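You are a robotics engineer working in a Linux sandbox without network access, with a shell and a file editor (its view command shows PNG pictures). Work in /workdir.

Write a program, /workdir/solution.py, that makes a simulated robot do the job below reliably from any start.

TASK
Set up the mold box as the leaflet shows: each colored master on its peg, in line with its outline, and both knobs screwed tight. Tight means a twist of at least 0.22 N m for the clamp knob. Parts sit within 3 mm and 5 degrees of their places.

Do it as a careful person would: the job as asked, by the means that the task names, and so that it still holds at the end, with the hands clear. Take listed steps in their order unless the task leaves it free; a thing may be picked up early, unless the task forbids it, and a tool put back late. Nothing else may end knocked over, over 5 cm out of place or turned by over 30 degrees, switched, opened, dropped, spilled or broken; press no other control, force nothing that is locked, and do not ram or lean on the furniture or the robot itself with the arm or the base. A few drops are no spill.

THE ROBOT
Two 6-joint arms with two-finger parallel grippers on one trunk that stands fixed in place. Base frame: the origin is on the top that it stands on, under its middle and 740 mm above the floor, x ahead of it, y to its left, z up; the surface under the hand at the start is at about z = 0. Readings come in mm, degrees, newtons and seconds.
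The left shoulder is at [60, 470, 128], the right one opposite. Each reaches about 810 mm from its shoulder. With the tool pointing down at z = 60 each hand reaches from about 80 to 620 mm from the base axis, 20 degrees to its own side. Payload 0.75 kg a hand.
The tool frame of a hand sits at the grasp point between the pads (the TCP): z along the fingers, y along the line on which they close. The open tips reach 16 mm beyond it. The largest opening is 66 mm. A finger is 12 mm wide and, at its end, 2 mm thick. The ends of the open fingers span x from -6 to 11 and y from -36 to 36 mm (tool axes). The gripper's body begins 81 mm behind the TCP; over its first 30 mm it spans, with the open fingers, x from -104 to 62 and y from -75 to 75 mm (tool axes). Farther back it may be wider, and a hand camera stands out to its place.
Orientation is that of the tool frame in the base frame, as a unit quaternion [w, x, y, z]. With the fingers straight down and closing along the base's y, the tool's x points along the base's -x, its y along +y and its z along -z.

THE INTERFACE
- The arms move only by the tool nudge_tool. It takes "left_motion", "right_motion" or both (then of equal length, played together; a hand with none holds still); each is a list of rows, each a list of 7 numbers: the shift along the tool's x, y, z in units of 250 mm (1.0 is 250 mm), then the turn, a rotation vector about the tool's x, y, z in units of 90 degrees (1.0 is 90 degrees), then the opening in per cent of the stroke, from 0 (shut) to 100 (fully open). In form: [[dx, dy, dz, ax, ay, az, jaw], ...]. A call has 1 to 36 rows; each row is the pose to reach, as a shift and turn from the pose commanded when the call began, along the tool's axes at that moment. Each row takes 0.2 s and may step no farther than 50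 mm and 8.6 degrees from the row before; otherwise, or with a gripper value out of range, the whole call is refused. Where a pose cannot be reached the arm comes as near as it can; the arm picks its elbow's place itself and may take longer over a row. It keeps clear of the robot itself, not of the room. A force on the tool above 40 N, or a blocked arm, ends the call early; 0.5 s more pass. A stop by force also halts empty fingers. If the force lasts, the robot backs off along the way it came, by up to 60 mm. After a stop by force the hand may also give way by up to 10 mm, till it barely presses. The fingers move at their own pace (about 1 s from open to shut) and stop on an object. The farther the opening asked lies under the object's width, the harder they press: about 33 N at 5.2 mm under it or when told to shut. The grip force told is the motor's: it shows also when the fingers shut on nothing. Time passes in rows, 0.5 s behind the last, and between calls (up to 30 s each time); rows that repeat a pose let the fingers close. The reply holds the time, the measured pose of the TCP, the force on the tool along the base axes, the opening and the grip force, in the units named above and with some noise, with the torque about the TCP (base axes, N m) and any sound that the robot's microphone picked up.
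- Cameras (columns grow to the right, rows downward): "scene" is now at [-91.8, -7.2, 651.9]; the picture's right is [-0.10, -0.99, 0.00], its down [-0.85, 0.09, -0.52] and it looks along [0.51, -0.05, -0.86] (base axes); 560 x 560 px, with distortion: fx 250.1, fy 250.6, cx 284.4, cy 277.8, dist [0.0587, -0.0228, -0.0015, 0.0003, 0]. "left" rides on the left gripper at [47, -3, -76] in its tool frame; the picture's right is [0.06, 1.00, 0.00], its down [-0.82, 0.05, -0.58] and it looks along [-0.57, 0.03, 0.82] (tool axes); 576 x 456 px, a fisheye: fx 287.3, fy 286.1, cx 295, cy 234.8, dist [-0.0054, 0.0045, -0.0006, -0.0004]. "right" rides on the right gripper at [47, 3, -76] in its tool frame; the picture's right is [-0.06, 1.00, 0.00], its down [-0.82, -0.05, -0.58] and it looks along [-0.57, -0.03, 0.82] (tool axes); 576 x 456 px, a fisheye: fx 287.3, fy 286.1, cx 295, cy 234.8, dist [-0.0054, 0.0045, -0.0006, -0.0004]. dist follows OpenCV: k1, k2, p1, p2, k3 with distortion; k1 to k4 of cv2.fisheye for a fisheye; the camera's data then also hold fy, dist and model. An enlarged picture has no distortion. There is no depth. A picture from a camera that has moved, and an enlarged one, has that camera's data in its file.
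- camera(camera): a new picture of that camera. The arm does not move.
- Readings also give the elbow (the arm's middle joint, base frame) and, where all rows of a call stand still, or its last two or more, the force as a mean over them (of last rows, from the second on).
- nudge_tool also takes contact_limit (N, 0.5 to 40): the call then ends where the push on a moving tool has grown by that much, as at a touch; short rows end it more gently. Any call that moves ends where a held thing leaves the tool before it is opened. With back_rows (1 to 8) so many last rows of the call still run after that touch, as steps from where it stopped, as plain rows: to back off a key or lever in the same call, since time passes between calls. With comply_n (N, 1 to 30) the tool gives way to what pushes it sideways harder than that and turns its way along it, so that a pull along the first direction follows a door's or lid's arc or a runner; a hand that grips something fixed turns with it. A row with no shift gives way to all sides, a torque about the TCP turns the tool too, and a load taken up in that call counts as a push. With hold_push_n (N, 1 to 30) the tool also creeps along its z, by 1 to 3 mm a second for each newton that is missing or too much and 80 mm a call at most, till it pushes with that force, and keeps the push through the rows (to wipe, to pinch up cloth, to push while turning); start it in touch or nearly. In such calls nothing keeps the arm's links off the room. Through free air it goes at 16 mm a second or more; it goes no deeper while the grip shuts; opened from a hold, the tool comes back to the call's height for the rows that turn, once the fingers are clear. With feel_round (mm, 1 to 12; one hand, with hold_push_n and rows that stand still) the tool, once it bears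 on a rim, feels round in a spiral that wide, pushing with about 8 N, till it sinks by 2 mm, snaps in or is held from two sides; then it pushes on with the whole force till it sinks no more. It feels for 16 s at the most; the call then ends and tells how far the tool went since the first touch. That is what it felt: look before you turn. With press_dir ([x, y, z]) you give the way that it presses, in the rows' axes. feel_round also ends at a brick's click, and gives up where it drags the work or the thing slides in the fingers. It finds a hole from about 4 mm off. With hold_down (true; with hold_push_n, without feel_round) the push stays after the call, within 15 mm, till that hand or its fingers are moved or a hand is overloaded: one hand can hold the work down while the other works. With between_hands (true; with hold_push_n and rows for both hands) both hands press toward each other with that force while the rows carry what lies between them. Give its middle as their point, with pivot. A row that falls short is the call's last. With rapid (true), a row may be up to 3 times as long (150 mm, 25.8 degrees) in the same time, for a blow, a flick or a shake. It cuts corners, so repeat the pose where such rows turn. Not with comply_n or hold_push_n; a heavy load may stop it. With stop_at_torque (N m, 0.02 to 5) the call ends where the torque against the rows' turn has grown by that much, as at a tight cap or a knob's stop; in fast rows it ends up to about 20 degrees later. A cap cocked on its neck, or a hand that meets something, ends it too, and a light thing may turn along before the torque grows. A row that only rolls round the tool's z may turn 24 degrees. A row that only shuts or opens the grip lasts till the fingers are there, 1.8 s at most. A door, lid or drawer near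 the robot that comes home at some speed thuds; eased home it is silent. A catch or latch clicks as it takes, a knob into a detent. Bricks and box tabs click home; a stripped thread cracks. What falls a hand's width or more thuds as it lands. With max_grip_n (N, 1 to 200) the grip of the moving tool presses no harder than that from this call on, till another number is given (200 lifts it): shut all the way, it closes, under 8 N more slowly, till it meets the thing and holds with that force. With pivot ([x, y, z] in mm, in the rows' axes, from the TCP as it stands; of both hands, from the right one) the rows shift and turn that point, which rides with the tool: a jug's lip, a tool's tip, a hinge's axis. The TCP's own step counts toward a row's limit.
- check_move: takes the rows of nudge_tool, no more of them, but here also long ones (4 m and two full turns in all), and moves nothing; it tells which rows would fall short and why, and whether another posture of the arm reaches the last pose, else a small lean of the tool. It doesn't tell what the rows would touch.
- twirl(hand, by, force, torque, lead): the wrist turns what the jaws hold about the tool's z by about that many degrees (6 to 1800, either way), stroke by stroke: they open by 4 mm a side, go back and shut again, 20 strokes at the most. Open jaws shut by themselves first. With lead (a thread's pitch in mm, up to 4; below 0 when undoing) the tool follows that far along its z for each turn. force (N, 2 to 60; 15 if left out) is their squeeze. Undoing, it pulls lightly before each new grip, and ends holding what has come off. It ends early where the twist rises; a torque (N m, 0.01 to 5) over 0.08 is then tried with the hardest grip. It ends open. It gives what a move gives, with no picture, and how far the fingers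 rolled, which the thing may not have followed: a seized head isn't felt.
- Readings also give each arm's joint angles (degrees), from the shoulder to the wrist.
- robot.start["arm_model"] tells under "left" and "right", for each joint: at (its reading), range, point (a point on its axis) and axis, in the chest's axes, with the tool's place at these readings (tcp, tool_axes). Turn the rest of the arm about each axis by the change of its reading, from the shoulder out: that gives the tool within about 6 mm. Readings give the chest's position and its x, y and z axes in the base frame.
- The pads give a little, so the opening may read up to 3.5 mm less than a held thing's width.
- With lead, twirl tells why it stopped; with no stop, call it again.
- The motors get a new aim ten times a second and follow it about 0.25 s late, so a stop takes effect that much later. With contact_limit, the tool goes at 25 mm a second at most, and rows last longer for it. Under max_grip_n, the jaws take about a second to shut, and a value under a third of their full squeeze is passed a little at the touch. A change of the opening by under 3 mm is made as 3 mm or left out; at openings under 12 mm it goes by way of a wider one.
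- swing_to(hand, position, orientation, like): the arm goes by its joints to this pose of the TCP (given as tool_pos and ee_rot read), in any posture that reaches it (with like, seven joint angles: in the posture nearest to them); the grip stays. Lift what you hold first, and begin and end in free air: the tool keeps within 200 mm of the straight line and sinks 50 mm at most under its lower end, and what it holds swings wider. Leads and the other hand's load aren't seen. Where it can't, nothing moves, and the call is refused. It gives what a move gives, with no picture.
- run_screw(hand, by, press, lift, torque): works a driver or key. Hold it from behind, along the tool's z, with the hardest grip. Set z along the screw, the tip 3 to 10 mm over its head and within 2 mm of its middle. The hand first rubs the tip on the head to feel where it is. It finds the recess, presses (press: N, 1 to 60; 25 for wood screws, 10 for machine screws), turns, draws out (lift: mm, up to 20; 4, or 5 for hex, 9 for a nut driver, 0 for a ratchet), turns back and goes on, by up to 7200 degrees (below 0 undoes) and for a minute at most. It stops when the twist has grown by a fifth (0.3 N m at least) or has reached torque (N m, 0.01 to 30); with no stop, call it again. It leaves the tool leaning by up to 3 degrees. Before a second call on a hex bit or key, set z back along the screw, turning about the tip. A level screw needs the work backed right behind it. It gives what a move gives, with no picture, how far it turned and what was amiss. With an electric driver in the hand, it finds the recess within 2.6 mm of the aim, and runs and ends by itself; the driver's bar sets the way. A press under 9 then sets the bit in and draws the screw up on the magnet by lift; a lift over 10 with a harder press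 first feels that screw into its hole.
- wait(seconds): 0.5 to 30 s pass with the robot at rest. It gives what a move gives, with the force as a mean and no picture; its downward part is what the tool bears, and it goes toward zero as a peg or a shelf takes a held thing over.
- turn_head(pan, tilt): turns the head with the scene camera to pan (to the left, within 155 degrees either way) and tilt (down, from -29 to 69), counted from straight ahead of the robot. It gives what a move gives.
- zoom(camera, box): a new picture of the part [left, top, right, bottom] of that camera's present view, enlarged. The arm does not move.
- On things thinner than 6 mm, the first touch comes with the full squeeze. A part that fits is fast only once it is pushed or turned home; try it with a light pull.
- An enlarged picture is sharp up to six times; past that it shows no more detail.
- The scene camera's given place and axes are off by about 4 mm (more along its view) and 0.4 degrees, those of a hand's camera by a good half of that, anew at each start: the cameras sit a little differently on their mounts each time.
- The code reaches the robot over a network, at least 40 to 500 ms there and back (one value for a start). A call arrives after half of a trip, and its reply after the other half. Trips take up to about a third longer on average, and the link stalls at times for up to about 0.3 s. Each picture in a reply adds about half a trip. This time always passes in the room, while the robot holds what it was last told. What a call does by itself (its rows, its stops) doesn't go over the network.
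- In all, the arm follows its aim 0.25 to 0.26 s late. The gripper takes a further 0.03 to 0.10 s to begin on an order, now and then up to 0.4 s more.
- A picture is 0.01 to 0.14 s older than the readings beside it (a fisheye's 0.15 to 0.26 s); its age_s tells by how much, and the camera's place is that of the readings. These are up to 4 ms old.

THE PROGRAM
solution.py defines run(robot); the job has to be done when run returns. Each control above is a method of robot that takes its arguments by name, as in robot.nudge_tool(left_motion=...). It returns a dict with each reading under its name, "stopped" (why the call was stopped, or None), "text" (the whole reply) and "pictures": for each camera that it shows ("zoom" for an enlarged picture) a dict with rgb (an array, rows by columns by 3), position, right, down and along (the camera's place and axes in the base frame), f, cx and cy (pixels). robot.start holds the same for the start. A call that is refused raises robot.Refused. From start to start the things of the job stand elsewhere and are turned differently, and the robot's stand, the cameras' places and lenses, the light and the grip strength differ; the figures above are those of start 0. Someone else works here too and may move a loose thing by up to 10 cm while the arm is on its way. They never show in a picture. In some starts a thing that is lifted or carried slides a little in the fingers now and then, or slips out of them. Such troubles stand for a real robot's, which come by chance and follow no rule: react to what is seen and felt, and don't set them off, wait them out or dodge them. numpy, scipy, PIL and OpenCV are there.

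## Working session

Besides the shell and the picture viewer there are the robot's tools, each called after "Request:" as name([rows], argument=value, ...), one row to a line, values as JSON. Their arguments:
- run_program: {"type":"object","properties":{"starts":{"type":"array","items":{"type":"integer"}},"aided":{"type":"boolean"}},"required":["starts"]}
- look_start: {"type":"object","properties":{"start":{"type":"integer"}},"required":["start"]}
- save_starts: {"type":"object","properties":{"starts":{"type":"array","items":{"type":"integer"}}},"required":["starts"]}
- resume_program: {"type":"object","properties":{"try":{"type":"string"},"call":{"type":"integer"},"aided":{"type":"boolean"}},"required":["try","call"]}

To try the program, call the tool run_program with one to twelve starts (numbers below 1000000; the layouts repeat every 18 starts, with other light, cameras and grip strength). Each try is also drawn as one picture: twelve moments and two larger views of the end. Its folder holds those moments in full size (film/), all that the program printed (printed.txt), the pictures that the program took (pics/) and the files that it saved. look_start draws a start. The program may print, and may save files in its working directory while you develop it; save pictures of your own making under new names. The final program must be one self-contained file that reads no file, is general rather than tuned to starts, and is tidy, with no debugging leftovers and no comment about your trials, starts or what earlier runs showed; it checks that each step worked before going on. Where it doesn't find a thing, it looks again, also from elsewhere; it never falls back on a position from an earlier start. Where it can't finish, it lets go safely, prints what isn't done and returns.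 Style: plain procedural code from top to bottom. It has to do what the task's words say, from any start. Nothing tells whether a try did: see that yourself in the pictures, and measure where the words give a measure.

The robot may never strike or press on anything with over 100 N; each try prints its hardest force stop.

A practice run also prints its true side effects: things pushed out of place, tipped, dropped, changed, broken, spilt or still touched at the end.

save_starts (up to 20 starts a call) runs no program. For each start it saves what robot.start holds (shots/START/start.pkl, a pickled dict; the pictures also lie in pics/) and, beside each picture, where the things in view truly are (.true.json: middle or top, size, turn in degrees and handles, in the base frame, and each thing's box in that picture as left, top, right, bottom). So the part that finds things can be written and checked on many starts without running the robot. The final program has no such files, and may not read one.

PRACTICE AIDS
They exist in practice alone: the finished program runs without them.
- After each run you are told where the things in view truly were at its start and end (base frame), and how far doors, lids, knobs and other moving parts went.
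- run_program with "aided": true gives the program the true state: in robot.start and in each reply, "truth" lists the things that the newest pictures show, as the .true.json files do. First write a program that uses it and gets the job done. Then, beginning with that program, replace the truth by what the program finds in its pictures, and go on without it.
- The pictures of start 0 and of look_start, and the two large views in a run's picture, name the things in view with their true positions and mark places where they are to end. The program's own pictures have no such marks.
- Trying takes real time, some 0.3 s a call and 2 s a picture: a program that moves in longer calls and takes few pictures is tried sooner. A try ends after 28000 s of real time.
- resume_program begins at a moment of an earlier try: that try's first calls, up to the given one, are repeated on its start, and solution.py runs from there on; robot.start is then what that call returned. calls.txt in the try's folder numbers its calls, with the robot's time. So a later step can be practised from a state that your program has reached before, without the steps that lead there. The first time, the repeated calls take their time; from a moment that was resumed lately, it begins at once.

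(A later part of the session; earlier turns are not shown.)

```bash
cd /workdir; cat src/c_vision.py src/d_arms.py
```

```text
# ---------------------------------------------------------------- pictures and edge fitting

def tone(rgb):
    """Brightness and two hue values on a log scale, so that a shadow changes only the first."""
    return np.log(rgb + 6.0) @ np.array([[0.33, 0.33, 0.33], [0.71, -0.71, 0.0], [0.41, 0.41, -0.82]]).T


def camera_pose(picture):
    axes = np.c_[picture["right"], picture["down"], picture["along"]]
    return pose(Rotation.from_matrix(axes).as_matrix(), picture["position"])


def make_view(picture, at, cover=()):
    """A picture with its camera's pose; cover lists (body, pose) of what hides things in it alone."""
    return dict(picture, at=at, image=picture["rgb"].astype(np.float32), cover=list(cover))


def project(view, points):
    x, y, z = np.moveaxis(moved(inv(view["at"]), points), -1, 0)
    k = view.get("dist", np.zeros(5))
    if view.get("model") == "fisheye":
        r = np.hypot(x, y) + 1e-9
        a = np.arctan2(r, z)
        s = a * (1 + k[0] * a ** 2 + k[1] * a ** 4 + k[2] * a ** 6 + k[3] * a ** 8) / r
        x, y = x * s, y * s
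    else:
        x, y = x / np.maximum(z, 1), y / np.maximum(z, 1)
        r2 = np.minimum(x * x + y * y, 3)
        s = 1 + k[0] * r2 + k[1] * r2 ** 2 + k[4] * r2 ** 3
        x, y = (x * s + 2 * k[2] * x * y + k[3] * (r2 + 2 * x * x),
                y * s + k[2] * (r2 + 2 * y * y) + 2 * k[3] * x * y)
    return np.stack([view["f"] * x + view["cx"], view.get("fy", view["f"]) * y + view["cy"]], -1)


def cast(origin, targets, bodies):
    """For rays through the targets: how far along they first hit a body, the colour expected there, and which body."""
    rays = targets - origin
    reach, which = np.full(len(rays), np.inf), np.full(len(rays), -1)
    colour = np.tile(np.array(COLOURS["table"], float), (len(rays), 1))
    for number, (body, T) in enumerate(bodies):
        start, ways = moved(inv(T), origin), rays @ T[:3, :3]
        for planes, paint, _ in body["solids"]:
            slope = ways @ planes[:, :3].T
            t = -(planes[:, :3] @ start + planes[:, 3]) / np.where(np.abs(slope) < 1e-9, 1e-9, slope)
            entry = np.where(slope < 0, t, -np.inf)
            enter, leave = entry.max(1), np.where(slope >= 0, t, np.inf).min(1)
            hit = (enter < leave) & (enter > 0) & (enter < reach)
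            face = planes[entry[hit].argmax(1), :3]
            light = 0.62 + 0.38 * np.clip(face @ T[2, :3], 0, 1)[:, None]
            gloss = 0.7 * (1 + np.sum(face * unit(ways[hit]), 1))[:, None] ** 3
            colour[hit] = paint * light * (1 - gloss) + gloss * np.array([135, 128, 112])
            reach[hit], which[hit] = enter[hit], number
    return reach, colour, which


def edge_points(view, body, T, others):
    """Points on the body's edges that this view should show, with the colours on their two sides."""
    ends = np.array(body["edges"])
    seen = project(view, moved(T, ends))
    size = np.linalg.norm(seen[:, 1] - seen[:, 0], axis=1)
    count = np.where(size < 3, 0, np.clip(size // (3 if size.sum() < 700 else 5), 1, 60)).astype(int)
    edge = np.repeat(np.arange(len(ends)), count)
    part = (np.arange(len(edge)) - np.repeat(np.cumsum(count) - count, count) + 0.5) / count[edge]
    way = ends[edge, 1] - ends[edge, 0]
    local = ends[edge, 0] + way * part[:, None]
    point, way, eye = moved(T, local), unit(way @ T[:3, :3].T), view["at"][:3, 3]
    far = np.linalg.norm(point - eye, axis=1)
    aside = unit(np.cross(point - eye, way)) * (far / view["f"])[:, None]
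    pixel = project(view, point)
    along = unit(project(view, point + 0.1 * way) - pixel)
    normal = np.c_[-along[:, 1], along[:, 0]]
    aside /= np.sum((project(view, point + aside) - pixel) * normal, axis=1, keepdims=True) + 1e-9
    rows, columns = view["image"].shape[:2]
    keep = (pixel > 4).all(1) & (pixel < (columns - 5, rows - 5)).all(1)
    if view.get("model") == "fisheye":
        keep &= np.hypot(pixel[:, 0] - view["cx"], pixel[:, 1] - view["cy"]) < 0.52 * columns
    rays = np.concatenate([point + aside * k for k in (0, -1.0, -3.2, 1.0, 3.2)])
    reach, colour, which = cast(eye, rays, [(body, T)] + list(others) + view["cover"])
    colour, inner = colour.reshape(5, -1, 3), (which.reshape(5, -1)[1:] == 0).all(0) & body["shiny"]
    ink = np.array(body["inks"], float)[edge]
    printed = ~np.isnan(ink[:, 0])
    low, high = np.where(printed[:, None], ink, colour[1]), colour[3]
    with np.errstate(invalid="ignore"):
        keep &= (1 - reach[:len(edge)]) * far < 0.4
        keep &= (np.abs(colour[1] - colour[2]).max(1) < 12) & (np.abs(colour[3] - colour[4]).max(1) < 12)
        keep &= np.linalg.norm((tone(high) - tone(low)) * (0.8, 1, 1), axis=1) > 0.12
        keep &= np.abs(high - low).max(1) > 18
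    found = dict(edge=edge, part=part, local=local, pixel=pixel, normal=normal, low=low, high=high, printed=printed,
                 inner=inner)
    return {name: values[keep] for name, values in found.items()}


def colours_at(image, pixels):
    pixels = pixels.astype(np.float32)
    return cv2.remap(image, pixels[..., 0], pixels[..., 1], cv2.INTER_LINEAR, borderMode=cv2.BORDER_REPLICATE)


def likeness(points, low, high):
    """0 to 1: how well the colours seen on the two sides (points by trials) match the expected ones."""
    seen_low, seen_high = tone(low), tone(high)
    want_low, want_high = tone(points["low"])[:, None], tone(points["high"])[:, None]
    seen, want = seen_high - seen_low, want_high - want_low
    weights = np.ones(want.shape)
    weights[..., 0] = 0.8 / (1 + np.sum(want[..., 1:] ** 2, -1) / 0.3 ** 2)
    seen, want = seen * weights, want * weights
    seen[..., 0] *= np.where(points["inner"][:, None] & (seen[..., 0] * want[..., 0] < 0), -1, 1)
    strength = np.clip(np.sum(seen * want, -1) / np.sum(want * want, -1) / 0.4, 0, 1)
    agreement = np.clip(np.sum(unit(seen) * unit(want), -1), 0, 1) ** 2
    off = 0
    for seen, want in ((seen_low, want_low), (seen_high, want_high)):
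        colourful = np.linalg.norm(want[..., 1:], axis=-1)
        off = off + np.sum((seen - want)[..., 1:] ** 2, -1) / (0.3 + 0.4 * colourful) ** 2
        off = off + (np.maximum(np.abs(seen[..., 0] - want[..., 0] + 0.3) - 0.8, 0) / 0.3) ** 2
    return strength * agreement * np.exp(-off / 2)


def best_shift(view, points, T, reach, turns):
    """Slides and turns the body in the level plane, up to reach mm; gives the best match and its pose."""
    some = {name: values[::max(1, len(values) // 180)] for name, values in points.items()}
    image = cv2.GaussianBlur(view["image"], (0, 0), 1.3)
    point = moved(T, some["local"])
    middle, side = point.mean(0), 3.5 * some["normal"][:, None]
    step = max(2.8 * np.median(np.linalg.norm(point - view["at"][:3, 3], axis=1)) / view["f"], reach / 18)
    steps = np.arange(-np.ceil(reach / step), np.ceil(reach / step) + 1) * step
    shifts = np.stack(np.meshgrid(steps, steps, [0]), -1).reshape(-1, 3)
    printed, best = some["printed"][:, None, None], (-1, T)
    for angle in turns:
        spin = flat(*middle, angle) @ flat(*-middle)
        tried = project(view, moved(spin, point)[:, None] + shifts)
        before, on, after = (colours_at(image, tried + side * k) for k in (-1, 0, 1))
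        score = likeness(some, np.where(printed, on, before), np.where(printed, (before + after) / 2, after)).mean(0)
        score *= 1 - 0.05 * np.sum(shifts ** 2, 1) / reach ** 2
        if score.max() > best[0]:
            best = (score.max(), flat(*shifts[score.argmax()]) @ spin @ T)
    return best


def find_edges(view, points, reach):
    """Across each expected edge: the places of the edges in the picture, and how like the expected one each is."""
    t = np.arange(-reach - 4, reach + 5.0)
    normal = points["normal"][:, None]
    across = points["pixel"][:, None] + t[:, None] * normal
    along = normal[..., ::-1] * (1, -1)
    profile = sum(colours_at(view["image"], across + along * k) for k in (-1.3, 0, 1.3)) / 3
    sharp, soft = (gaussian_filter1d(profile, s, axis=1, mode="nearest") for s in (0.6, 1.2))
    printed = points["printed"][:, None, None]

    def by(values, k):
        return np.roll(values, -k, axis=1)

    low = np.where(printed, sharp, by(sharp, -2))
    high = np.where(printed, (by(sharp, -4) + by(sharp, 4)) / 2, by(sharp, 2))
    line = np.sum(((by(soft, -3) + by(soft, 3)) / 2 - soft) * unit(points["high"] - points["low"])[:, None], -1)
    answer = np.where(printed[..., 0], line, np.linalg.norm(by(sharp, 1) - by(sharp, -1), axis=-1))
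    before, after = by(answer, -1), by(answer, 1)
    peak = (answer > before) & (answer >= after) & (answer > 2) & (np.abs(t) <= reach)
    place = t + np.clip((after - before) / np.maximum(2 * (2 * answer - before - after), 1e-6), -0.5, 0.5)
    return place, np.where(peak, likeness(points, low, high), 0)


def edge_slopes(view, points, T):
    """How far each point lies across its edge from where it was expected, and how the pose changes that."""
    point = moved(T, points["local"])
    pixel = project(view, point)
    slope = np.stack([np.sum((project(view, point + d) - pixel) * points["normal"], 1) / 0.05
                      for d in np.eye(3) * 0.05], 1)
    return np.sum((pixel - points["pixel"]) * points["normal"], 1), np.c_[slope, np.cross(point - T[:3, 3], slope)]


def belief(shift, angle, axes=np.eye(4)):
    """Information matrix for a pose known to so many mm and degrees (one value, or one for each of the axes)."""
    both = np.kron(np.eye(2), axes[:3, :3])
    return both @ np.diag(1 / np.r_[np.ones(3) * shift, np.ones(3) * np.radians(angle)] ** 2) @ both.T


def fit(views, body, guess, known, others=(), reach=7, search=0, turns=(0,)):
    """Fits the body's pose to the edges in the views, from a guess with the information matrix known.

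    Gives the pose, the share of the expected edge points that were found, their number and the information."""
    T, share, number, information = guess, 0.0, 0, known
    if search:
        points = edge_points(views[0], body, T, others)
        if len(points["edge"]) < 12:
            return {"at": T, "share": 0.0, "number": 0, "known": known}
        T = best_shift(views[0], points, T, search, turns)[1]
    for span, widths in ((reach, np.geomspace(reach / 2, 1.2, 5)), (3, (1.5, 1.0, 0.8, 0.8))):
        seen = [(view, edge_points(view, body, T, others)) for view in views]
        seen = [(view, points, *find_edges(view, points, span)) for view, points in seen if len(points["edge"])]
        for width in widths:
            information, pull, number, expected = known.copy(), known @ gap(T, guess), 0, 1e-9
            for view, points, place, like in seen:
                off, slopes = edge_slopes(view, points, T)
                miss = place - off[:, None]
                weight = like * np.exp(-(miss / width) ** 2 / 2)
                pick = np.arange(len(off)), weight.argmax(1)
                weighted = slopes.T * weight[pick] / max(width, 1.0) ** 2
                information += weighted @ slopes
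                pull += weighted @ miss[pick]
                number += int(np.sum((like[pick] > 0.2) & (np.abs(miss[pick]) < 1.3)))
                expected += len(off)
            T, share = stepped(T, np.linalg.solve(information, pull)), number / expected
    return {"at": T, "share": share, "number": number, "known": information}



# ---------------------------------------------------------------- the arms

JOINTS = [0, 1, 3, 4, 5, 6]
SIDES = {"left": 1, "right": -1}
DOWN = pose(np.diag([-1.0, 1.0, -1.0]))
FRICTION = np.radians([0.32, 0.8, -0.65, 0.3, 0.3, 0.4])
REACH = 596.0

job = {}
arms = {}
things = {}


def new_arm(start, hand):
    """The arm's chain, and what is learnt about it: error holds joint offsets, a base shift and the camera's seat."""
    model, chest = start["arm_model"][hand], np.array(start["chest position"])
    tool = pose(Rotation.from_matrix(np.array(model["tool_axes"]).T).as_matrix(), model["tcp"] + chest)
    q = np.radians(model["at"])[JOINTS]
    doubt = np.r_[np.radians([1.2, 1.2, 1.2, 3, 3, 3]), 6, 6, 4, 1.6, 1.6, 1.6, np.radians([0.3, 0.3, 0.3])]
    return {"hand": hand, "axes": unit(np.array(model["axis"])[JOINTS]), "points": model["point"] + chest,
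            "zero": q, "limits": np.radians(model["range"])[JOINTS], "tool": tool,
            "mount": inv(tool) @ camera_pose(start["pictures"][hand]),
            "error": np.zeros(15), "doubt": np.diag(doubt ** 2), "fix": np.eye(4), "bias": np.zeros(6),
            "q": q, "target": q, "aim": tool, "lost": True, "jaw": 66.0, "width": 66.0, "load": None}


def other_arm(arm):
    return next(other for other in arms.values() if other is not arm)


def forward(arm, q):
    """The tool's pose as the joints tell it, with each joint's axis and a point on it."""
    T, axes, points = np.eye(4), [], []
    for axis, point, angle in zip(arm["axes"], arm["points"][JOINTS], q - arm["zero"]):
        axes.append(T[:3, :3] @ axis)
        points.append(moved(T, point))
        R = turn(axis * angle)
        T = T @ pose(R, point - R @ point)
    return T @ arm["tool"], np.array(axes), np.array(points)


def solve(arm, T, q):
    """The joint angles near q that give the pose T, or None."""
    for _ in range(30):
        at, axes, points = forward(arm, q)
        slopes = np.vstack([np.cross(axes, at[:3, 3] - points).T, axes.T])
        step = np.linalg.lstsq(slopes, gap(at, T), rcond=None)[0]
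        q = q + step / max(1.0, np.abs(step).max() / 0.4)
        if np.abs(step).max() < 1e-3:
            return q
    return None


def real(arm, q, error=None):
    """Where the tool truly is at these joint readings."""
    error = arm["error"] if error is None else error
    return arm["fix"] @ flat(*error[6:9]) @ forward(arm, q + error[:6])[0]


def eye(arm, q, error):
    return real(arm, q, error) @ arm["mount"] @ stepped(np.eye(4), error[9:])


def wrist_from_shoulder(arm, T):
    return moved(T, (0, 0, -200)) - arm["points"][1] - arm["error"][6:9]


def joints_for(arm, T):
    """The joint readings, elbow up, that truly put the tool at T, or None if it is out of reach."""
    wrist = wrist_from_shoulder(arm, T)
    if length(wrist) > REACH + 6 or length(wrist[:2]) < 110:
        return None
    heading, side = np.degrees(np.arctan2(wrist[1], wrist[0])), SIDES[arm["hand"]]
    seed = np.radians([-side * heading, 10, 90, 0, 80, side * wrap(yaw_of(T @ DOWN) - heading)])
    q = solve(arm, inv(arm["fix"] @ flat(*arm["error"][6:9])) @ T, seed)
    if q is None:
        return None
    q = wrap(q - arm["error"][:6], 2 * np.pi)
    inside = (q > arm["limits"][:, 0] + 0.05) & (q < arm["limits"][:, 1] - 0.05)
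    return q if inside.all() and q[2] > 0.35 else None


def within_reach(arm, T):
    """The pose, drawn toward the shoulder if the arm would not get there."""
    wrist = wrist_from_shoulder(arm, T)
    excess = length(wrist[:2]) - np.sqrt(max(REACH ** 2 - wrist[2] ** 2, 0))
    return flat(*(-max(excess, 0) * unit(wrist[:2]))) @ T


def sag(arm, q):
    """How far the joints come to rest from their command."""
    T, axes, points = forward(arm, q)
    masses = [(0.7 * points[2] + 0.3 * points[1], 0.8), (points[3], 0.6), ((points[5] + T[:3, 3]) / 2, 1.0)]
    shoulder, elbow = (sum(np.cross(centre - points[j], (0, 0, -0.00981 * mass)) @ axes[j]
                           for centre, mass in masses[j - 1:]) for j in (1, 2))
    return np.radians([0, 0.125 * shoulder, 0.17 * elbow, 0, 0, 0]) + arm["bias"]


def aim_for(arm, q):
    return forward(arm, q - sag(arm, q))[0]


def take_readings(reply):
    for hand, arm in arms.items():
        T = pose(Rotation.from_quat(np.roll(reply[hand + "_ee_rot"], -1)).as_matrix(), reply[hand + "_tool_pos"])
        q = np.radians(reply[hand + "_joint angles"])[JOINTS]
        exact = solve(arm, T, q)
        arm.update(q=q if exact is None else exact, width=reply[hand + "_width"],
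                   push=reply[hand + "_force"][2], twist=reply[hand + "_wrist_torque"][2])
    return reply


def lose_aim(arm):
    """After a stop the robot's command is only known to be near the tool."""
    arm.update(target=arm["q"], aim=forward(arm, arm["q"])[0], lost=True)


def swing(arm, q):
    """In free air: goes to these joint readings by an absolute command."""
    aim = aim_for(arm, q)
    angles = np.degrees(np.insert(q, 2, 0))
    take_readings(job["robot"].swing_to(hand=arm["hand"], position=aim[:3, 3].tolist(), like=angles.tolist(),
                                        orientation=np.roll(Rotation.from_matrix(aim[:3, :3]).as_quat(), 1).tolist()))
    arm.update(target=q, aim=aim, lost=False)


def row_for(arm, aim):
    step = inv(arm["aim"]) @ aim
    return [*(step[:3, 3] / 250).tolist(), *(turn_of(step) / (np.pi / 2)).tolist(), float(arm["jaw"] / 0.66)]


def play(arm, path, **options):
    """Runs through a list of joint readings; False if the robot stopped on the way."""
    aims, last = [], arm["aim"]
    for q in path:
        step = gap(last, aim_for(arm, q))
        count = int(max(length(step[:3]) / 46, length(step[3:]) / 0.14)) + 1
        aims += [stepped(last, step * (k + 1) / count) for k in range(count)]
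        last = aims[-1]
    while aims:
        rows = [row_for(arm, aim) for aim in aims[:36]]
        count = next((k for k, row in enumerate(rows) if length(row[3:6]) > 1.6), len(rows))
        reply = take_readings(job["robot"].nudge_tool(**{arm["hand"] + "_motion": rows[:count]}, **options))
        if reply["stopped"] or "out of reach" in reply["text"]:
            lose_aim(arm)
            return False
        arm["aim"], aims = aims[count - 1], aims[count:]
    arm["target"] = path[-1]
    return True


def line(arm, start, end, step):
    """Joint readings that take the tool along a straight line, with rows of about step mm."""
    a, b = forward(arm, start)[0][:3, 3], forward(arm, end)[0][:3, 3]
    spin = max(np.abs(end - start)[[0, 5]].sum(), np.abs(end - start)[3:5].max())
    path = []
    for part in np.linspace(0, 1, 2 + int(max(length(b - a) / step, spin / 0.135)))[1:]:
        q = start + (end - start) * part
        exact = solve(arm, pose(forward(arm, q)[0][:3, :3], a + (b - a) * part), q)
        path.append(q if exact is None else exact)
    return path


def shaken(path, strength):
    """The path with a tremor on it that keeps the joints from sticking."""
    strength = np.ones(len(path)) * strength
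    return [q + FRICTION * strength[k] * (-1) ** (k // 2) for k, q in enumerate(path)]


def glide(arm, goal, step=25.0, tremor=0.0):
    q = joints_for(arm, goal)
    return q is not None and play(arm, shaken(line(arm, arm["target"], q, step), tremor) + [q, q])


def settle(arm, goal, within=0.8, tries=3):
    """Brings the tool to rest at the goal, in spite of the joints' friction."""
    for _ in range(tries):
        q = joints_for(arm, goal)
        if q is None or not play(arm, line(arm, arm["target"], q, 15) + shaken([q] * 16, np.linspace(1.7, 0.6, 16)) + [q, q]):
            return False
        miss = gap(real(arm, arm["q"]), goal)
        arm["bias"] = arm["bias"] + 0.5 * (arm["q"] - q)
        if length(miss[:2]) < within and abs(miss[2]) < 3 * within:
            break
    return True


def set_jaws(arm, opening):
    arm["jaw"] = float(np.clip(opening, 0, 66))
    rows = [row_for(arm, arm["aim"])] * 3
    if take_readings(job["robot"].nudge_tool(**{arm["hand"] + "_motion": rows}))["stopped"]:
        lose_aim(arm)
```

```bash
cd /workdir; cat src/e_look.py src/f_plan.py
```

```text
# ---------------------------------------------------------------- finding things

def add_thing(name, kind, at):
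    things[name] = {"kind": kind, "at": at, "seated": False, "doubtful": False, "slot": None}


def bodies_but(*names):
    return [(BODIES[thing["kind"]], thing["at"]) for name, thing in things.items()
            if name not in names and thing["at"] is not None]


def scene_view(point=None, radius=0.0):
    """The head camera's picture: all of it, or enlarged about a point."""
    if point is None:
        picture = job["overview"] = job["robot"].camera(camera="scene")["pictures"]["scene"]
    else:
        whole = dict(job["overview"], at=job["scene fix"] @ camera_pose(job["overview"]))
        size = min(whole["rgb"].shape[:2]) / 2
        half = np.clip(radius * whole["f"] / moved(inv(whole["at"]), point)[2], size / 6, size - 1)
        x, y = np.clip(project(whole, point), half, 2 * size - half - 1)
        box = [int(round(v)) for v in (x - half, y - half, x + half, y + half)]
        picture = job["robot"].zoom(camera="scene", box=box)["pictures"]["zoom"]
    fingers = [(gripper_body(arm["width"], 4, housing=False), real(arm, arm["q"])) for arm in arms.values()]
    return make_view(picture, job["scene fix"] @ camera_pose(picture), fingers)


def hand_view(arm):
    picture = job["robot"].camera(camera=arm["hand"])["pictures"][arm["hand"]]
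    exact = solve(arm, camera_pose(picture) @ inv(arm["mount"]), arm["q"])
    arm["q"] = arm["q"] if exact is None else exact
    view = make_view(picture, None)
    place_view(arm, view)
    return view


def place_view(arm, view):
    view["at"] = eye(arm, arm["q"], arm["error"])
    view["cover"] = [(gripper_body(arm["width"], 2), real(arm, arm["q"]))]


def blobs(view, colour, size, height, count):
    """The places on the table where a patch of about this colour and size stands out, the clearest first."""
    cell = 3.0
    grid = np.stack(np.meshgrid(np.arange(-60, 690, cell), np.arange(-600, 600, cell), [height], indexing="ij"), -1)[:, :, 0]
    pixels = project(view, grid)
    rows, columns = view["image"].shape[:2]
    shown = (pixels > 0).all(-1) & (pixels < (columns - 1, rows - 1)).all(-1)
    hiding = view["cover"] + [(BODIES[things[name]["kind"]], things[name]["at"]) for name in ("leaflet", "mast")]
    shown &= (cast(view["at"][:3, 3], grid.reshape(-1, 3), hiding)[0] > 1).reshape(shown.shape)
    seen = colours_at(view["image"], pixels) * job["white balance"].get(view.get("model"), 1.0)
    want = tone(np.array(COLOURS[colour]))
    off = tone(seen) - want
    unlike = np.sum(off[..., 1:] ** 2, -1) / (0.13 + 0.2 * length(want[1:])) ** 2
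    unlike += (np.maximum(np.abs(off[..., 0] + 0.1) - 0.45, 0) / 0.25) ** 2
    like = (np.exp(-unlike / 2) * shown).astype(np.float32)
    score = cv2.GaussianBlur(like, (0, 0), size / cell) - 1.3 * cv2.GaussianBlur(like, (0, 0), 2.6 * size / cell)
    found = []
    while len(found) < count and score.max() > 0.15 / (1 + size / 10) ** 1.5:
        place = grid[np.unravel_index(score.argmax(), score.shape)]
        score[np.linalg.norm(grid - place, axis=-1) < 3 * size] = 0
        for _ in range(4):
            near = np.linalg.norm(grid - place, axis=-1) < 2.4 * size
            place = np.average(grid[near], axis=0, weights=like[near] ** 2 + 1e-9)
        found.append(place * (1, 1, 0))
    return found


def painted(view, body, T):
    """Whether a master shows its colour inside its outline too, as the printed one does not."""
    ends, paint = corners(body), tone(body["solids"][0][1])[1:]
    inside = colours_at(view["image"], project(view, moved(T, (ends + ends.mean(0)) / 2))[None])[0]
    return not body["shiny"] or tone(np.median(inside, axis=0))[1:] @ paint > 0.4 * paint @ paint


def identify(view, body, guesses, others, search, turns, known):
    """Fits the body from the most promising of several guesses."""
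    ranked = []
    for guess in guesses:
        points = edge_points(view, body, guess, others)
        if len(points["edge"]) >= 12:
            ranked.append(best_shift(view, points, guess, search, turns))
    fits = [fit([view], body, T, known, others, reach=6) for _, T in sorted(ranked, key=lambda r: -r[0])[:4]]
    fits = [found for found in fits if painted(view, body, found["at"])]
    return max(fits, key=lambda found: found["share"], default={"share": 0.0, "number": 0})


def all_round(place, period, heights=(0,), step=24.0):
    return [flat(place[0], place[1], z, yaw) for z in heights
            for yaw in np.linspace(0, period, int(np.ceil(period / step)), endpoint=False)]


def find_plate():
    """Finds the base plate, and sets the head camera right by it: the plate lies level on the table."""
    view = scene_view()
    guesses = [flat(x, y, 0, yaw) for x in (200, 330) for y in (-70, 70) for yaw in (-90, 90)]
    found = identify(view, BODIES["plate"], guesses, [], 70, (-10, -5, 0, 5, 10), belief((40, 40, 0.3), (0.1, 0.1, 10)))
    if found["share"] < 0.4:
        return False
    table = colours_at(view["image"], project(view, moved(found["at"], at_height(ring(175, 200), 0)))[None])[0]
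    job["white balance"] = {view.get("model"): COLOURS["table"] / np.median(table, axis=0)}
    view = scene_view(found["at"][:3, 3], 150)
    found = identify(view, BODIES["plate"], [found["at"] @ flat(yaw=yaw) for yaw in (0, 180)], [], 10, (-2, 0, 2),
                     belief(12, 1))
    if found["share"] < 0.5:
        return False
    found = fit([view], BODIES["plate"], found["at"], belief(12, 0.5))
    camera, middle = view["at"][:3, 3], found["at"][:3, 3]
    middle = middle + (camera - middle) * (middle[2] - PLATE_LEVEL) / (middle[2] - camera[2])
    add_thing("plate", "plate", flat(*middle, yaw_of(found["at"])))
    job["scene fix"] = things["plate"]["at"] @ inv(found["at"])
    return True


def find_leaflet(view):
    guesses = [flat(500, y, 0, -90) for y in (-130, 0, 130)]
    found = identify(view, BODIES["leaflet"], guesses, [], 90, np.arange(-20, 21, 4), belief((30, 30, 0.3), (0.1, 0.1, 10)))
    add_thing("leaflet", "leaflet", found["at"] if found["share"] > 0.3 else None)
    return found["share"] > 0.3


def find_rack(view):
    """Finds the rack by the walls that still stand in it."""
    walls = {name: thing["slot"] for name, thing in things.items() if thing["slot"] is not None}
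    body = joined([(BODIES["rack"], np.eye(4))] + [(BODIES[things[name]["kind"]], T) for name, T in walls.items()])
    others = bodies_but("rack", *walls)
    for place in blobs(view, "short wall", 50, 30, 2):
        found = identify(scene_view(place, 190), body, all_round(place, 360, step=15), others, 60, (-5, 0, 5),
                         belief((20, 20, 2), (0.3, 0.3, 10)))
        if found["share"] > 0.4:
            things["rack"]["at"] = found["at"]
            for name, T in walls.items():
                things[name]["at"] = found["at"] @ T
            return True
    return False


def find_part(name, view, enlarge=True):
    """Finds a master, a knob or the frame anywhere in the view."""
    kind, others = things[name]["kind"], bodies_but(name)
    size, heights = (55, (14, 0)) if kind == "frame" else (10, (0,))
    taken = [thing["at"][:2, 3] for other, thing in things.items()
             if other != name and thing["kind"] == kind and thing["at"] is not None]
    for place in blobs(view, kind, size, 14, 6 if kind == "knob" else 3):
        if any(length(place[:2] - spot) < 25 for spot in taken):
            continue
        close = scene_view(place, 3 * size) if enlarge else view
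        found = identify(close, STANDING[kind], all_round(place, 360 / SYMMETRY[kind], heights), others, 5 + size * 0.6,
                         (-8, 0, 8), belief((10, 10, 2), (0.3, 0.3, 15)))
        if found["share"] > 0.4 and found["number"] > 15:
            things[name]["at"] = found["at"]
            return True
    return False


def sight_plate(arm, view, search=0):
    """Sets the arm's model right by the plate in the hand camera's view."""
    plate, error, q = things["plate"]["at"], arm["error"], arm["q"]
    arm["fix"] = np.eye(4)
    place_view(arm, view)
    steps = np.sqrt(np.diag(arm["doubt"])) * 0.1
    slopes = np.stack([gap(plate, view["at"] @ inv(eye(arm, q, error + step)) @ plate) for step in np.diag(steps)], 1) / steps
    expected = slopes @ arm["doubt"] @ slopes.T + np.linalg.inv(belief(1.0, 0.25))
    known = np.linalg.inv(expected)
    riding = [name for name, thing in things.items() if thing["seated"]]
    body = joined([(BODIES[things[name]["kind"]], inv(plate) @ things[name]["at"]) for name in ["plate"] + riding])
    body["edges"], body["inks"] = BODIES["plate"]["edges"], BODIES["plate"]["inks"]
    others = bodies_but("plate", arm["load"], *riding)
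    if arm["load"]:
        others.append((BODIES[things[arm["load"]]["kind"]], real(arm, q) @ arm["held"]))
    found = fit([view], body, plate, known, others, reach=14 if search else 9, search=search, turns=(-6, -3, 0, 3, 6))
    if search:
        found = fit([view], body, found["at"], known, others)
    if found["share"] < 0.4 or found["number"] < 50:
        return False
    gain = arm["doubt"] @ slopes.T @ known
    arm["error"] = error + gain @ gap(plate, found["at"])
    arm["doubt"] = 1.03 * (arm["doubt"] - gain @ (expected - np.linalg.inv(found["known"])) @ gain.T)
    arm["fix"] = plate @ inv(found["at"]) @ view["at"] @ inv(eye(arm, q, arm["error"]))
    place_view(arm, view)
    return True


# ---------------------------------------------------------------- planning grips and ways

# x and y of the place between the pads, height of the fingertips, direction of closing, width there
GRIPS = {
    "hexagon": [(0, 0, 3.5, 90, 32)],
    "drop": [(0, -1.5, 3.5, 0, 29), (0, -1.5, 3.5, 180, 29), (0, 2.9, 3.5, 90, 37), (0, 2.9, 3.5, 270, 37)],
    "star": [(0, 3.3, 3.5, 90, 35), (0, 3.3, 3.5, 270, 35)],
    "heart": [(0, 4, 3.5, 0, 37), (0, 4, 3.5, 180, 37), (0, -1.9, 3.5, 90, 34), (0, -1.9, 3.5, 270, 34)],
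    "knob": [(-0.4, 0, 5, 13, 33.5), (-0.4, 0, 5, 193, 33.5)],
    "long wall": [(-24, 0, 26, 90, 8)],
    "short wall": [(-22, 0, 19, 90, 8)],
    "frame": [(-10, 57.4, 0.5, 90, 14), (10, 57.4, 0.5, 270, 14)],
}
FLAT_SIDED = ("hexagon", "long wall", "short wall", "frame")
# how far above its seat a part first can touch something
ENTRY = {"hexagon": 9, "drop": 9, "star": 9, "heart": 9, "knob": 7, "long wall": 11, "short wall": 45, "frame": 22}
SKINS = {kind: skin(BODIES[kind]) for kind in GRIPS}
GRIPPERS = {opening: (gripper_body(opening), skin(gripper_body(opening))) for opening in range(0, 69, 2)}


def grip_pose(grip, lean):
    """The tool's pose in the thing's frame; it leans about the line of closing."""
    x, y, tips, angle, _ = grip
    return flat(x, y, tips + 5 + 0.07 * abs(lean), angle - 90) @ DOWN @ tipped(pitch=lean) @ flat(-3, 0, -11)


def holds_of(grips, leans=(0, -14, 14, -26, 26), cost=0.0, turned=np.eye(4)):
    return [{"hold": turned @ grip_pose(grip, lean), "width": grip[4], "cost": cost + 0.7 * (lean / 14) ** 2}
            for grip in grips for lean in leans]


def rescue_holds(kind):
    """Holds for a thing that is hemmed in, lies on its side or is upside down."""
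    ends = corners(BODIES[kind])
    half, height = ends[:, 0].max(), ends[:, 2].max()
    holds = holds_of(GRIPS[kind], (0, -14, 14, -26, 26, -40, 40))
    if kind == "frame":
        return holds + holds_of([(x, 57.4, 0.5, 90, 14) for x in (-45, 45)] + [(77.4, y, 0.5, 0, 14) for y in (-33, 33)], cost=3)
    if kind in OUTLINES:
        for angle in range(0, 360 // SYMMETRY[kind], 20):
            holds += holds_of([(0, 0, -3, 90, height)], (0,), 3, flat(0, 0, height / 2, angle) @ tipped(90))
        return holds + holds_of(GRIPS[kind], (-40, 40), 0, tipped(pitch=180, about=(0, 0, height / 2)))
    for x in (-24, -half + 35, -half + 8):
        holds += holds_of([(x, 0, 26, 90, 8)], cost=(x / 45) ** 2) + holds_of([(x, 0, 35, 90, 8)], cost=2 + (x / 45) ** 2)
    for x in (-half + 35, -22, 22, half - 35):
        holds += holds_of([(x, 0, -3.5, 90, height)], (0, -14, 14), 3 + (x / 45) ** 2, flat(z=height / 2) @ tipped(90))
    return holds + holds_of(GRIPS[kind], (-26, 26), 3, tipped(180, about=(0, 0, height / 2)))


def obstacle(body, T, margin):
    return body, T, margin, moved(T, corners(body))


def obstacles_but(*names):
    """The other things, each with the margin to keep from it."""
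    return [obstacle(BODIES[thing["kind"]], thing["at"], 0 if thing["kind"] in (*GRIPS, "plate", "rack", "rest") else 8)
            for name, thing in things.items() if name not in names and thing["at"] is not None]


def room(tool, opening, obstacles, load=None):
    """How near the gripper, with the points of its load, comes to the table and the obstacles; 40 mm at most."""
    gripper, points = GRIPPERS[2 * int(np.ceil(opening / 2))]
    points = moved(tool, points if load is None else np.vstack([points, load]))
    low, high, nearest, tips = points.min(0) - 48, points.max(0) + 48, min(40.0, 3 * points[:, 2].min()), []
    for body, T, margin, ends in obstacles:
        if (ends.max(0) > low).all() and (ends.min(0) < high).all():
            nearest = min(nearest, distance(body, T, points) - margin)
            tips.append(ends)
    return min(nearest, distance(gripper, tool, np.vstack(tips))) if tips else nearest


def awkwardness(arm, tool, lift, opening, obstacles):
    """A cost for working at this pose: for little room, a stretched arm, and a wrist near its limits or straight."""
    if tool[2, 2] > -0.35:
        return np.inf
    q, above = joints_for(arm, tool), joints_for(arm, backed(tool, lift))
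    if q is None or above is None or max(abs(q[5]), abs(above[5])) > np.radians(160) or min(q[4], above[4]) < 0.3:
        return np.inf
    space = min(room(backed(tool, way), opening, obstacles) for way in (5, lift))
    stretch = length(wrist_from_shoulder(arm, backed(tool, lift)))
    if space < 1.5 or stretch > REACH:
        return np.inf
    return (5 / space) ** 2 + (max(stretch - 530, 0) / 45) ** 2 + (q[5] / 2.6) ** 4 + (0.45 / q[4]) ** 4


def turns_of(kind, at):
    """The poses that look the same as this one."""
    return [at @ flat(yaw=360 * k / SYMMETRY[kind]) for k in range(SYMMETRY[kind])]


def easiest_turn(arm, kind, at, hold, lift, opening, obstacles):
    """Of the thing's equivalent poses, the one that the arm gets at most easily, with its cost."""
    poses = turns_of(kind, at)
    costs = [awkwardness(arm, T @ hold, lift, opening, obstacles) for T in poses]
    return min(costs), poses[int(np.argmin(costs))]


def ways_to_take(name, at, holds=None):
    """All ways to take the thing when it is at this pose, the easiest first."""
    kind, obstacles, ways = things[name]["kind"], obstacles_but(name), []
    for arm in arms.values():
        for way in holds or holds_of(GRIPS[kind]):
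            for spare in (18, 9):
                cost, turned = easiest_turn(arm, kind, at, way["hold"], 30, way["width"] + spare, obstacles)
                if cost < 3 or (cost < np.inf and spare == 9):
                    ways.append(dict(way, arm=arm, spare=spare, start=turned, cost=way["cost"] + cost + (18 - spare) / 6))
                    break
    return sorted(ways, key=lambda way: way["cost"])


def direct_way(name, ways, goal):
    """The easiest of the ways that also brings the thing to the goal, or None."""
    kind, obstacles, best = things[name]["kind"], obstacles_but(name), {"cost": np.inf}
    for way in ways:
        if way["cost"] < best["cost"]:
            cost, turned = easiest_turn(way["arm"], kind, goal, way["hold"], ENTRY[kind] + 10, way["width"] + 7, obstacles)
            if way["cost"] + 1.5 * cost < best["cost"]:
                best = dict(way, cost=way["cost"] + 1.5 * cost, to=turned)
    return best if best["cost"] < np.inf else None


def nearest_arm(T):
    return min(arms.values(), key=lambda arm: length(T[:3, 3] - arm["points"][1]))


def seating_way(name, ways, seat):
    """Like direct_way; a knob has to be held upright, by the hand that turns it."""
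    if things[name]["kind"] == "knob":
        ways = [way for way in ways if way["arm"] is nearest_arm(seat) and tilt_of(way["hold"] @ DOWN) < 1]
    return direct_way(name, ways, seat)


def free_spots(name):
    """Poses on the bare table that both hands reach, each with how cramped it is, the roomiest first."""
    kind, obstacles, spots = things[name]["kind"], obstacles_but(name), []
    for x in range(80, 441, 20):
        for y in range(-240, 241, 30):
            far = max(length((x, y) - arm["points"][1, :2]) for arm in arms.values())
            for spot in all_round((x, y), 360 / SYMMETRY[kind], step=45) if far < 640 else []:
                points = moved(spot, SKINS[kind][::6])
                space = min(distance(body, T, points) - margin for body, T, margin, _ in obstacles)
                if space > 9:
                    spots.append(((25 / min(space, 45)) ** 2 + (max(far - 520, 0) / 45) ** 2, spot))
    return sorted(spots, key=lambda entry: entry[0])


def relay_way(name, ways, seat):
    """A way to a free place on the table from where the thing can be brought to its seat, or None."""
    best = None
    for crowding, spot in free_spots(name)[:40]:
        if best and best["cost"] < crowding + 2.5:
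            break
        first = direct_way(name, ways, spot)
        second = first and seating_way(name, ways_to_take(name, spot), seat)
        if second and (best is None or first["cost"] + second["cost"] + crowding < best["cost"]):
            best = dict(first, cost=first["cost"] + second["cost"] + crowding)
    return best


def handover_way(giver):
    """How the other hand can take over what this one holds, by a usual grip and low over a free place; or None."""
    name, first, best = giver["load"], inv(giver["held"]), {"cost": np.inf}
    kind, obstacles, places = things[name]["kind"], obstacles_but(name), []
    for _, spot in free_spots(name):
        if len(places) < 5 and all(length(spot[:3, 3] - place) > 70 for place in places):
            places.append(spot[:3, 3])
    middle, hand = corners(BODIES[kind]).mean(0), gripper_body(giver["width"])
    for way, turned in [(way, turned) for way in holds_of(GRIPS[kind]) for turned in turns_of(kind, np.eye(4))]:
        second, opening = turned @ way["hold"], way["width"] + 18
        apart = room(flat(z=500) @ second, opening, [obstacle(hand, flat(z=500) @ first, 0)])
        if apart < 3 or way["cost"] + (10 / apart) ** 2 > best["cost"]:
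            continue
        up = -unit(first[:3, 2] + second[:3, 2])
        level = pose(turn(unit(np.cross(up, (0, 0, 1))) * np.arccos(up[2]))) @ flat(*-middle)
        for at in [T @ level for place in places for T in all_round(place, 360, (90, 150), 30)]:
            cost = way["cost"] + (10 / apart) ** 2 + at[2, 3] / 100 + awkwardness(giver, at @ first, 70, 60, obstacles)
            if cost < best["cost"]:
                cost += awkwardness(other_arm(giver), at @ second, 70, opening, obstacles)
            if cost < best["cost"]:
                best = dict(way, hold=second, arm=other_arm(giver), spare=18, start=at, cost=cost)
    return best if best["cost"] < np.inf else None


def travel(arm, goal):
    """Takes the tool over the other things to the goal, as low as is safe."""
    end, start = joints_for(arm, goal), real(arm, arm["target"])
    if end is None:
        return False
    other = other_arm(arm)
    obstacles = obstacles_but(arm["load"]) + [obstacle(gripper_body(other["width"]), real(other, other["q"]), 0)]
    load = moved(arm["held"], SKINS[things[arm["load"]]["kind"]]) if arm["load"] else None
    step, best = 24.0 if arm["load"] else 36.0, (-np.inf, None)
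    for rise, detour in [(rise, detour) for detour in (False, True) for rise in (0, 20, 40, 65, 100, 150)]:
        top = max(start[2, 3], goal[2, 3]) + rise
        stops = [joints_for(arm, within_reach(arm, raised(T, top - T[2, 3]))) for T in (start, goal)]
        if detour and stops[0] is not None and stops[1] is not None:
            middle = real(arm, (stops[0] + stops[1]) / 2)
            middle[:2, 3] = 270, (start[1, 3] + goal[1, 3]) / 2
            stops.insert(1, joints_for(arm, within_reach(arm, middle)))
        if any(q is None for q in stops):
            continue
        across = [q for a, b in zip(stops, stops[1:]) for q in line(arm, a, b, step)]
        space = min(room(real(arm, q), max(arm["jaw"], arm["width"]), obstacles, load) for q in across)
        if space - rise / 50 > best[0]:
            best = (space - rise / 50, line(arm, arm["target"], stops[0], step) + across + line(arm, stops[-1], end, step))
        if space > 16:
            break
    return best[0] > 0 and play(arm, best[1] + [end, end])
```

```bash
cd /workdir; cat src/g_job.py
```

```text
# ---------------------------------------------------------------- handling

def rest_pose(arm):
    return flat(300, 400 * SIDES[arm["hand"]], 240) @ DOWN


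def park(arm):
    """Takes the hand out of the way, and renews its command if a stop has blurred that."""
    if length(real(arm, arm["target"])[:3, 3] - rest_pose(arm)[:3, 3]) > 40:
        arm["fix"] = np.eye(4)
        if not travel(arm, rest_pose(arm)):
            glide(arm, within_reach(arm, raised(real(arm, arm["target"]), 130)))
            arm["lost"] = True
    if arm["lost"]:
        swing(arm, joints_for(arm, rest_pose(arm)))


def make_room_for(arm):
    for other in arms.values():
        if other is not arm:
            park(other)


def calibrate(arm):
    """Looks at the plate from several sides to learn where the arm truly is."""
    side, middle, sighted = SIDES[arm["hand"]], things["plate"]["at"][:3, 3], 0
    make_room_for(arm)
    for x, y, z, yaw, roll, pitch in ((0, 50, 150, -30, 0, 0), (-30, 70, 140, -120, -12, 0), (10, 40, 130, -190, 0, 12),
                                      (-50, 20, 170, -80, 15, -10), (20, 60, 130, 10, 0, -14), (-20, 50, 130, 70, 10, 0)):
        tool = flat(*(middle + (x, y * side, z)), yaw * side) @ DOWN @ pose(turn(np.radians([roll * side, pitch, 0])))
        if travel(arm, within_reach(arm, tool)):
            sighted += sight_plate(arm, hand_view(arm), search=35 if sighted < 3 else 10)
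    return sighted >= 3


def sight_thing(arm, name):
    """Takes the pose of a thing that lies about where expected from the hand camera."""
    thing, view = things[name], hand_view(arm)
    known = belief((8, 8, 2), (0.8, 0.8, 8))
    found = fit([view], STANDING[thing["kind"]], thing["at"], known, bodies_but(name), search=13, turns=(-12, -6, 0, 6, 12))
    if found["share"] > 0.4 and found["number"] > 20:
        thing["at"] = found["at"]
        return True
    return False


def holding(arm):
    return arm["width"] > 3


def sight_load(arm, views):
    """Measures how the held thing sits in the fingers, where it may have slid."""
    tool, kind, others = real(arm, arm["q"]), things[arm["load"]]["kind"], bodies_but(arm["load"])
    twist = 0.6 if kind in FLAT_SIDED else 5
    found = fit(views, BODIES[kind], tool @ arm["held"], belief((1.5, 1.5, 0.8), (0.5, 1.0, twist), tool), others,
                search=6, turns=(-8, -4, 0, 4, 8))
    for down, pitch in [(down, pitch) for down in (0, 5) for pitch in (0, -5, 5, -11, 11)] if found["share"] < 0.35 else []:
        slide = flat(3, 0, 8 + down) @ pose(turn([0, np.radians(pitch), 0])) @ flat(-3, 0, -8)
        slid = fit(views, BODIES[kind], tool @ slide @ arm["held"], belief((4, 1.5, 4), (0.5, 4, twist), tool), others, search=8)
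        if slid["share"] > max(found["share"], 0.5) and slid["number"] > found["number"]:
            found = slid
    if found["share"] > 0.3 and found["number"] > 20:
        arm["held"] = inv(tool) @ found["at"]
        return True
    return False


def let_go(arm, spare=7.0, rise=40.0):
    """Opens the fingers a little and draws them up out of the way."""
    if arm["load"]:
        things[arm["load"]]["at"] = real(arm, arm["q"]) @ arm["held"]
    set_jaws(arm, arm["width"] + 2 + spare)
    arm["load"] = None
    glide(arm, within_reach(arm, raised(real(arm, arm["target"]), rise)), 5, 1.1)


def pick(name, way):
    """Looks at the thing from close by, grips it and lifts it."""
    arm, thing, hold = way["arm"], things[name], way["hold"]
    make_room_for(arm)
    arm.update(fix=np.eye(4), jaw=way["width"] + way["spare"])
    thing["at"] = way["start"]
    height = 45 if thing["kind"] in OUTLINES else 75
    if not travel(arm, within_reach(arm, raised(thing["at"] @ hold, height))):
        return False
    if not sight_thing(arm, name):
        thing["doubtful"] = True
        return False
    tool = thing["at"] @ hold
    clear = corners(BODIES[thing["kind"]])[:, 2].max() - moved(hold, (3, 0, 16))[2] + 8
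    if not (settle(arm, raised(tool, clear), 1.5) and glide(arm, tool, 3, 1.15)):
        return False
    set_jaws(arm, 0)
    if not -6 < arm["width"] - way["width"] < 3:
        let_go(arm, 16)
        thing["doubtful"] = True
        return False
    off = gap(np.eye(4), inv(tool) @ real(arm, arm["q"])) * (1, 0, 1, 0, 1, thing["kind"] not in FLAT_SIDED)
    arm.update(load=name, held=inv(hold @ stepped(np.eye(4), off)))
    thing.update(slot=None, seated=False)
    return glide(arm, raised(tool, 30), 4, 1.1)


def set_down(arm, spot):
    """Stands the held thing on the table."""
    if not (travel(arm, raised(spot, 25) @ inv(arm["held"])) and holding(arm)):
        return False
    sight_load(arm, [hand_view(arm)])
    settle(arm, raised(spot, 12) @ inv(arm["held"]), 2)
    glide(arm, raised(spot, -5) @ inv(arm["held"]), 2, 1.1)
    let_go(arm, 12)
    return True


def unload(arm):
    """Frees the hand: what it still holds goes onto a free place on the table."""
    name = arm["load"]
    if holding(arm):
        obstacles = obstacles_but(name)
        for _, spot in free_spots(name)[:60]:
            cost, turned = easiest_turn(arm, things[name]["kind"], spot, inv(arm["held"]), 30, arm["width"] + 14, obstacles)
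            if cost < 10 and set_down(arm, turned):
                return
            if not holding(arm):
                break
    if not holding(arm):
        arm["load"] = None
        things[name].update(at=None, doubtful=True)
        glide(arm, within_reach(arm, raised(real(arm, arm["target"]), 40)), 8)


def line_up(arm, hover):
    """Holds the load just over its place, going by the plate and the load in the same pictures."""
    kind = things[arm["load"]]["kind"]
    for _ in range(3):
        views = [hand_view(arm)]
        if not holding(arm):
            return False
        sight_plate(arm, views[0])
        if kind not in OUTLINES:
            views.append(scene_view(hover[:3, 3], 140))
        sight_load(arm, views)
        off = gap(real(arm, arm["q"]) @ arm["held"], hover)
        if length(off[:2]) < 0.6 and length(off[3:]) < 0.01:
            break
        if not settle(arm, hover @ inv(arm["held"]), 0.6, 4):
            return False
        if length(off[:2]) < 2.5 and length(off[3:]) < 0.02:
            break
    return True


def press_home(arm, seat):
    """Lowers the load onto its seat with a light push, feeling round where it sticks; True if it got there."""
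    def height():
        return (real(arm, arm["q"]) @ arm["held"])[2, 3] - seat[2, 3]

    sweep = np.array((3.0, 1.3) if "wall" in things[arm["load"]]["kind"] else (1.9, 1.9))
    left, stuck = height(), 0
    while stuck < (1 if left < 2.8 else 4):
        goal = raised(seat, max(left - (5 if stuck else 13), -7))
        parts = np.linspace(0, 1, 33)[1:] if stuck else []
        shifts = [flat(*sweep * (stuck + 0.5) / 1.5 * np.sin(np.pi * t) ** 0.5 * ring(1, 1, 1080 * t + 120 * stuck)[0], 0,
                       0.6 * stuck * np.sin(4 * np.pi * t)) for t in parts]
        path = [joints_for(arm, goal @ shift @ inv(arm["held"])) for shift in [np.eye(4)] + shifts]
        if any(q is None for q in path):
            return False
        if not play(arm, shaken(line(arm, arm["target"], path[0], 1.8) + path + [path[-1]] * 2, 1.2) + [path[-1]]):
            return False
        stuck = 0 if height() < left - 2.5 else stuck + 1
        left = height()
    return -5 < left < 2.8 and holding(arm)


def put(arm, seat):
    """Brings the held thing to its seat and lets it go there."""
    kind = things[arm["load"]]["kind"]
    if kind == "knob":
        seat = flat(*seat[:3, 3], yaw_of(round_stud(arm, seat, 130) @ arm["held"]))
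    hover = raised(seat, ENTRY[kind] + 7)
    if not travel(arm, within_reach(arm, raised(hover, 8) @ inv(arm["held"]))):
        return False
    for _ in range(2 if kind in PEGS else 3):
        if not line_up(arm, hover):
            return False
        if press_home(arm, seat) and (kind != "knob" or start_thread(arm, seat)):
            let_go(arm, 16 if kind == "knob" else 7)
            return True
        here = real(arm, arm["target"])
        glide(arm, raised(here, hover[2, 3] - (here @ arm["held"])[2, 3]), 4, 1.2)
        travel(arm, hover @ inv(arm["held"]))
    return False


def is_at(name, seat, at):
    """Whether the thing at this pose sits on its seat."""
    kind = things[name]["kind"]
    off, askew = at[:3, 3] - seat[:3, 3], wrap(yaw_of(at) - yaw_of(seat), 360 / SYMMETRY[kind])
    return length(off[:2]) < 2.4 and abs(off[2]) < 3.3 and tilt_of(at) < 4 and (abs(askew) < 3.5 or kind == "knob")


def check_seat(arm, name, seat):
    """Looks from close by whether the thing is on its seat; a knob has shown that by withstanding the pull."""
    thing = things[name]
    if thing["kind"] == "knob":
        thing.update(at=seat, seated=True)
        return
    views = [hand_view(arm)]
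    sight_plate(arm, views[0])
    if thing["kind"] not in OUTLINES:
        views.append(scene_view(seat[:3, 3], 140))
    known = belief((2, 2, 0.7), (0.8, 0.8, 5)) if thing["kind"] in PEGS else belief(2, (1.5, 1.5, 5))
    found = fit(views, STANDING[thing["kind"]], seat, known, bodies_but(name), search=5, turns=(-8, -4, 0, 4, 8))
    if found["share"] > 0.35 and is_at(name, seat, found["at"]):
        thing.update(at=seat, seated=True)
    else:
        thing["doubtful"] = True


def find_near_seat(name, seat):
    """With the hands away: whether the head camera finds the thing on or about its seat."""
    kind = things[name]["kind"]
    view = scene_view(seat[:3, 3], 40 if kind in OUTLINES else 130)
    guesses = all_round(seat[:3, 3], 360 / SYMMETRY[kind], (seat[2, 3],), 16) if kind in OUTLINES else [seat]
    guesses += [seat, raised(seat, ENTRY[kind])]
    found = identify(view, STANDING[kind], guesses, bodies_but(name), 8, (-4, 0, 4), belief((4, 4, 1), (2, 2, 8)))
    if found["share"] < 0.5 or found["number"] < 20:
        return False
    seated = is_at(name, seat, found["at"])
    things[name].update(at=seat if seated else found["at"], seated=seated)
    return True


def search_by_hand(name):
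    """Looks over the table with the hand cameras."""
    for arm in arms.values():
        side = SIDES[arm["hand"]]
        for x, y, yaw in ((330, 250, 0), (200, 220, -130), (250, 80, -70)):
            if travel(arm, within_reach(arm, flat(x, y * side, 170, yaw * side) @ DOWN)):
                if find_part(name, hand_view(arm), enlarge=False):
                    return True
        park(arm)
    return False


def look_again(name, seat):
    """Looks for a thing that is not where it was."""
    for arm in arms.values():
        park(arm)
    thing = things[name]
    if thing["slot"] is not None:
        found = find_rack(scene_view())
    else:
        found = find_near_seat(name, seat) or find_part(name, scene_view()) or search_by_hand(name)
    thing["doubtful"] = not found
    return found


def review_table():
    """Finds the loose parts anew, since someone may have moved one."""
    for arm in arms.values():
        park(arm)
    view = scene_view()
    for name, thing in things.items():
        if thing["kind"] in OUTLINES and not thing["seated"] and thing["at"] is not None and thing["at"][2, 3] < 8:
            close = scene_view(thing["at"][:3, 3], 30)
            found = fit([close], STANDING[thing["kind"]], thing["at"], belief((10, 10, 2), (0.3, 0.3, 8)), bodies_but(name), search=14)
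            if found["share"] < 0.4:
                find_part(name, view)


def bring(name, seat):
    """Gets one part onto its seat, by way of a free place on the table where one grip does not serve."""
    thing = things[name]
    for _ in range(7):
        if thing["seated"]:
            break
        if thing["doubtful"] or thing["at"] is None:
            if not look_again(name, seat) or thing["seated"]:
                continue
        for arm in arms.values():
            if arm["lost"]:
                park(arm)
        ways = ways_to_take(name, thing["at"])
        way, relay = seating_way(name, ways, seat), None
        if way is None or way["cost"] > 8:
            review_table()
            relay = relay_way(name, ways_to_take(name, thing["at"]), seat)
        if relay and (way is None or relay["cost"] + 4 < way["cost"]):
            if pick(name, relay):
                set_down(relay["arm"], relay["to"])
        elif way is None:
            thing["doubtful"] = True
        elif pick(name, way) and put(way["arm"], way["to"]):
            check_seat(way["arm"], name, way["to"])
        for arm in arms.values():
            if arm["load"]:
                unload(arm)
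            if arm["load"]:
                return False
    return thing["seated"]
```

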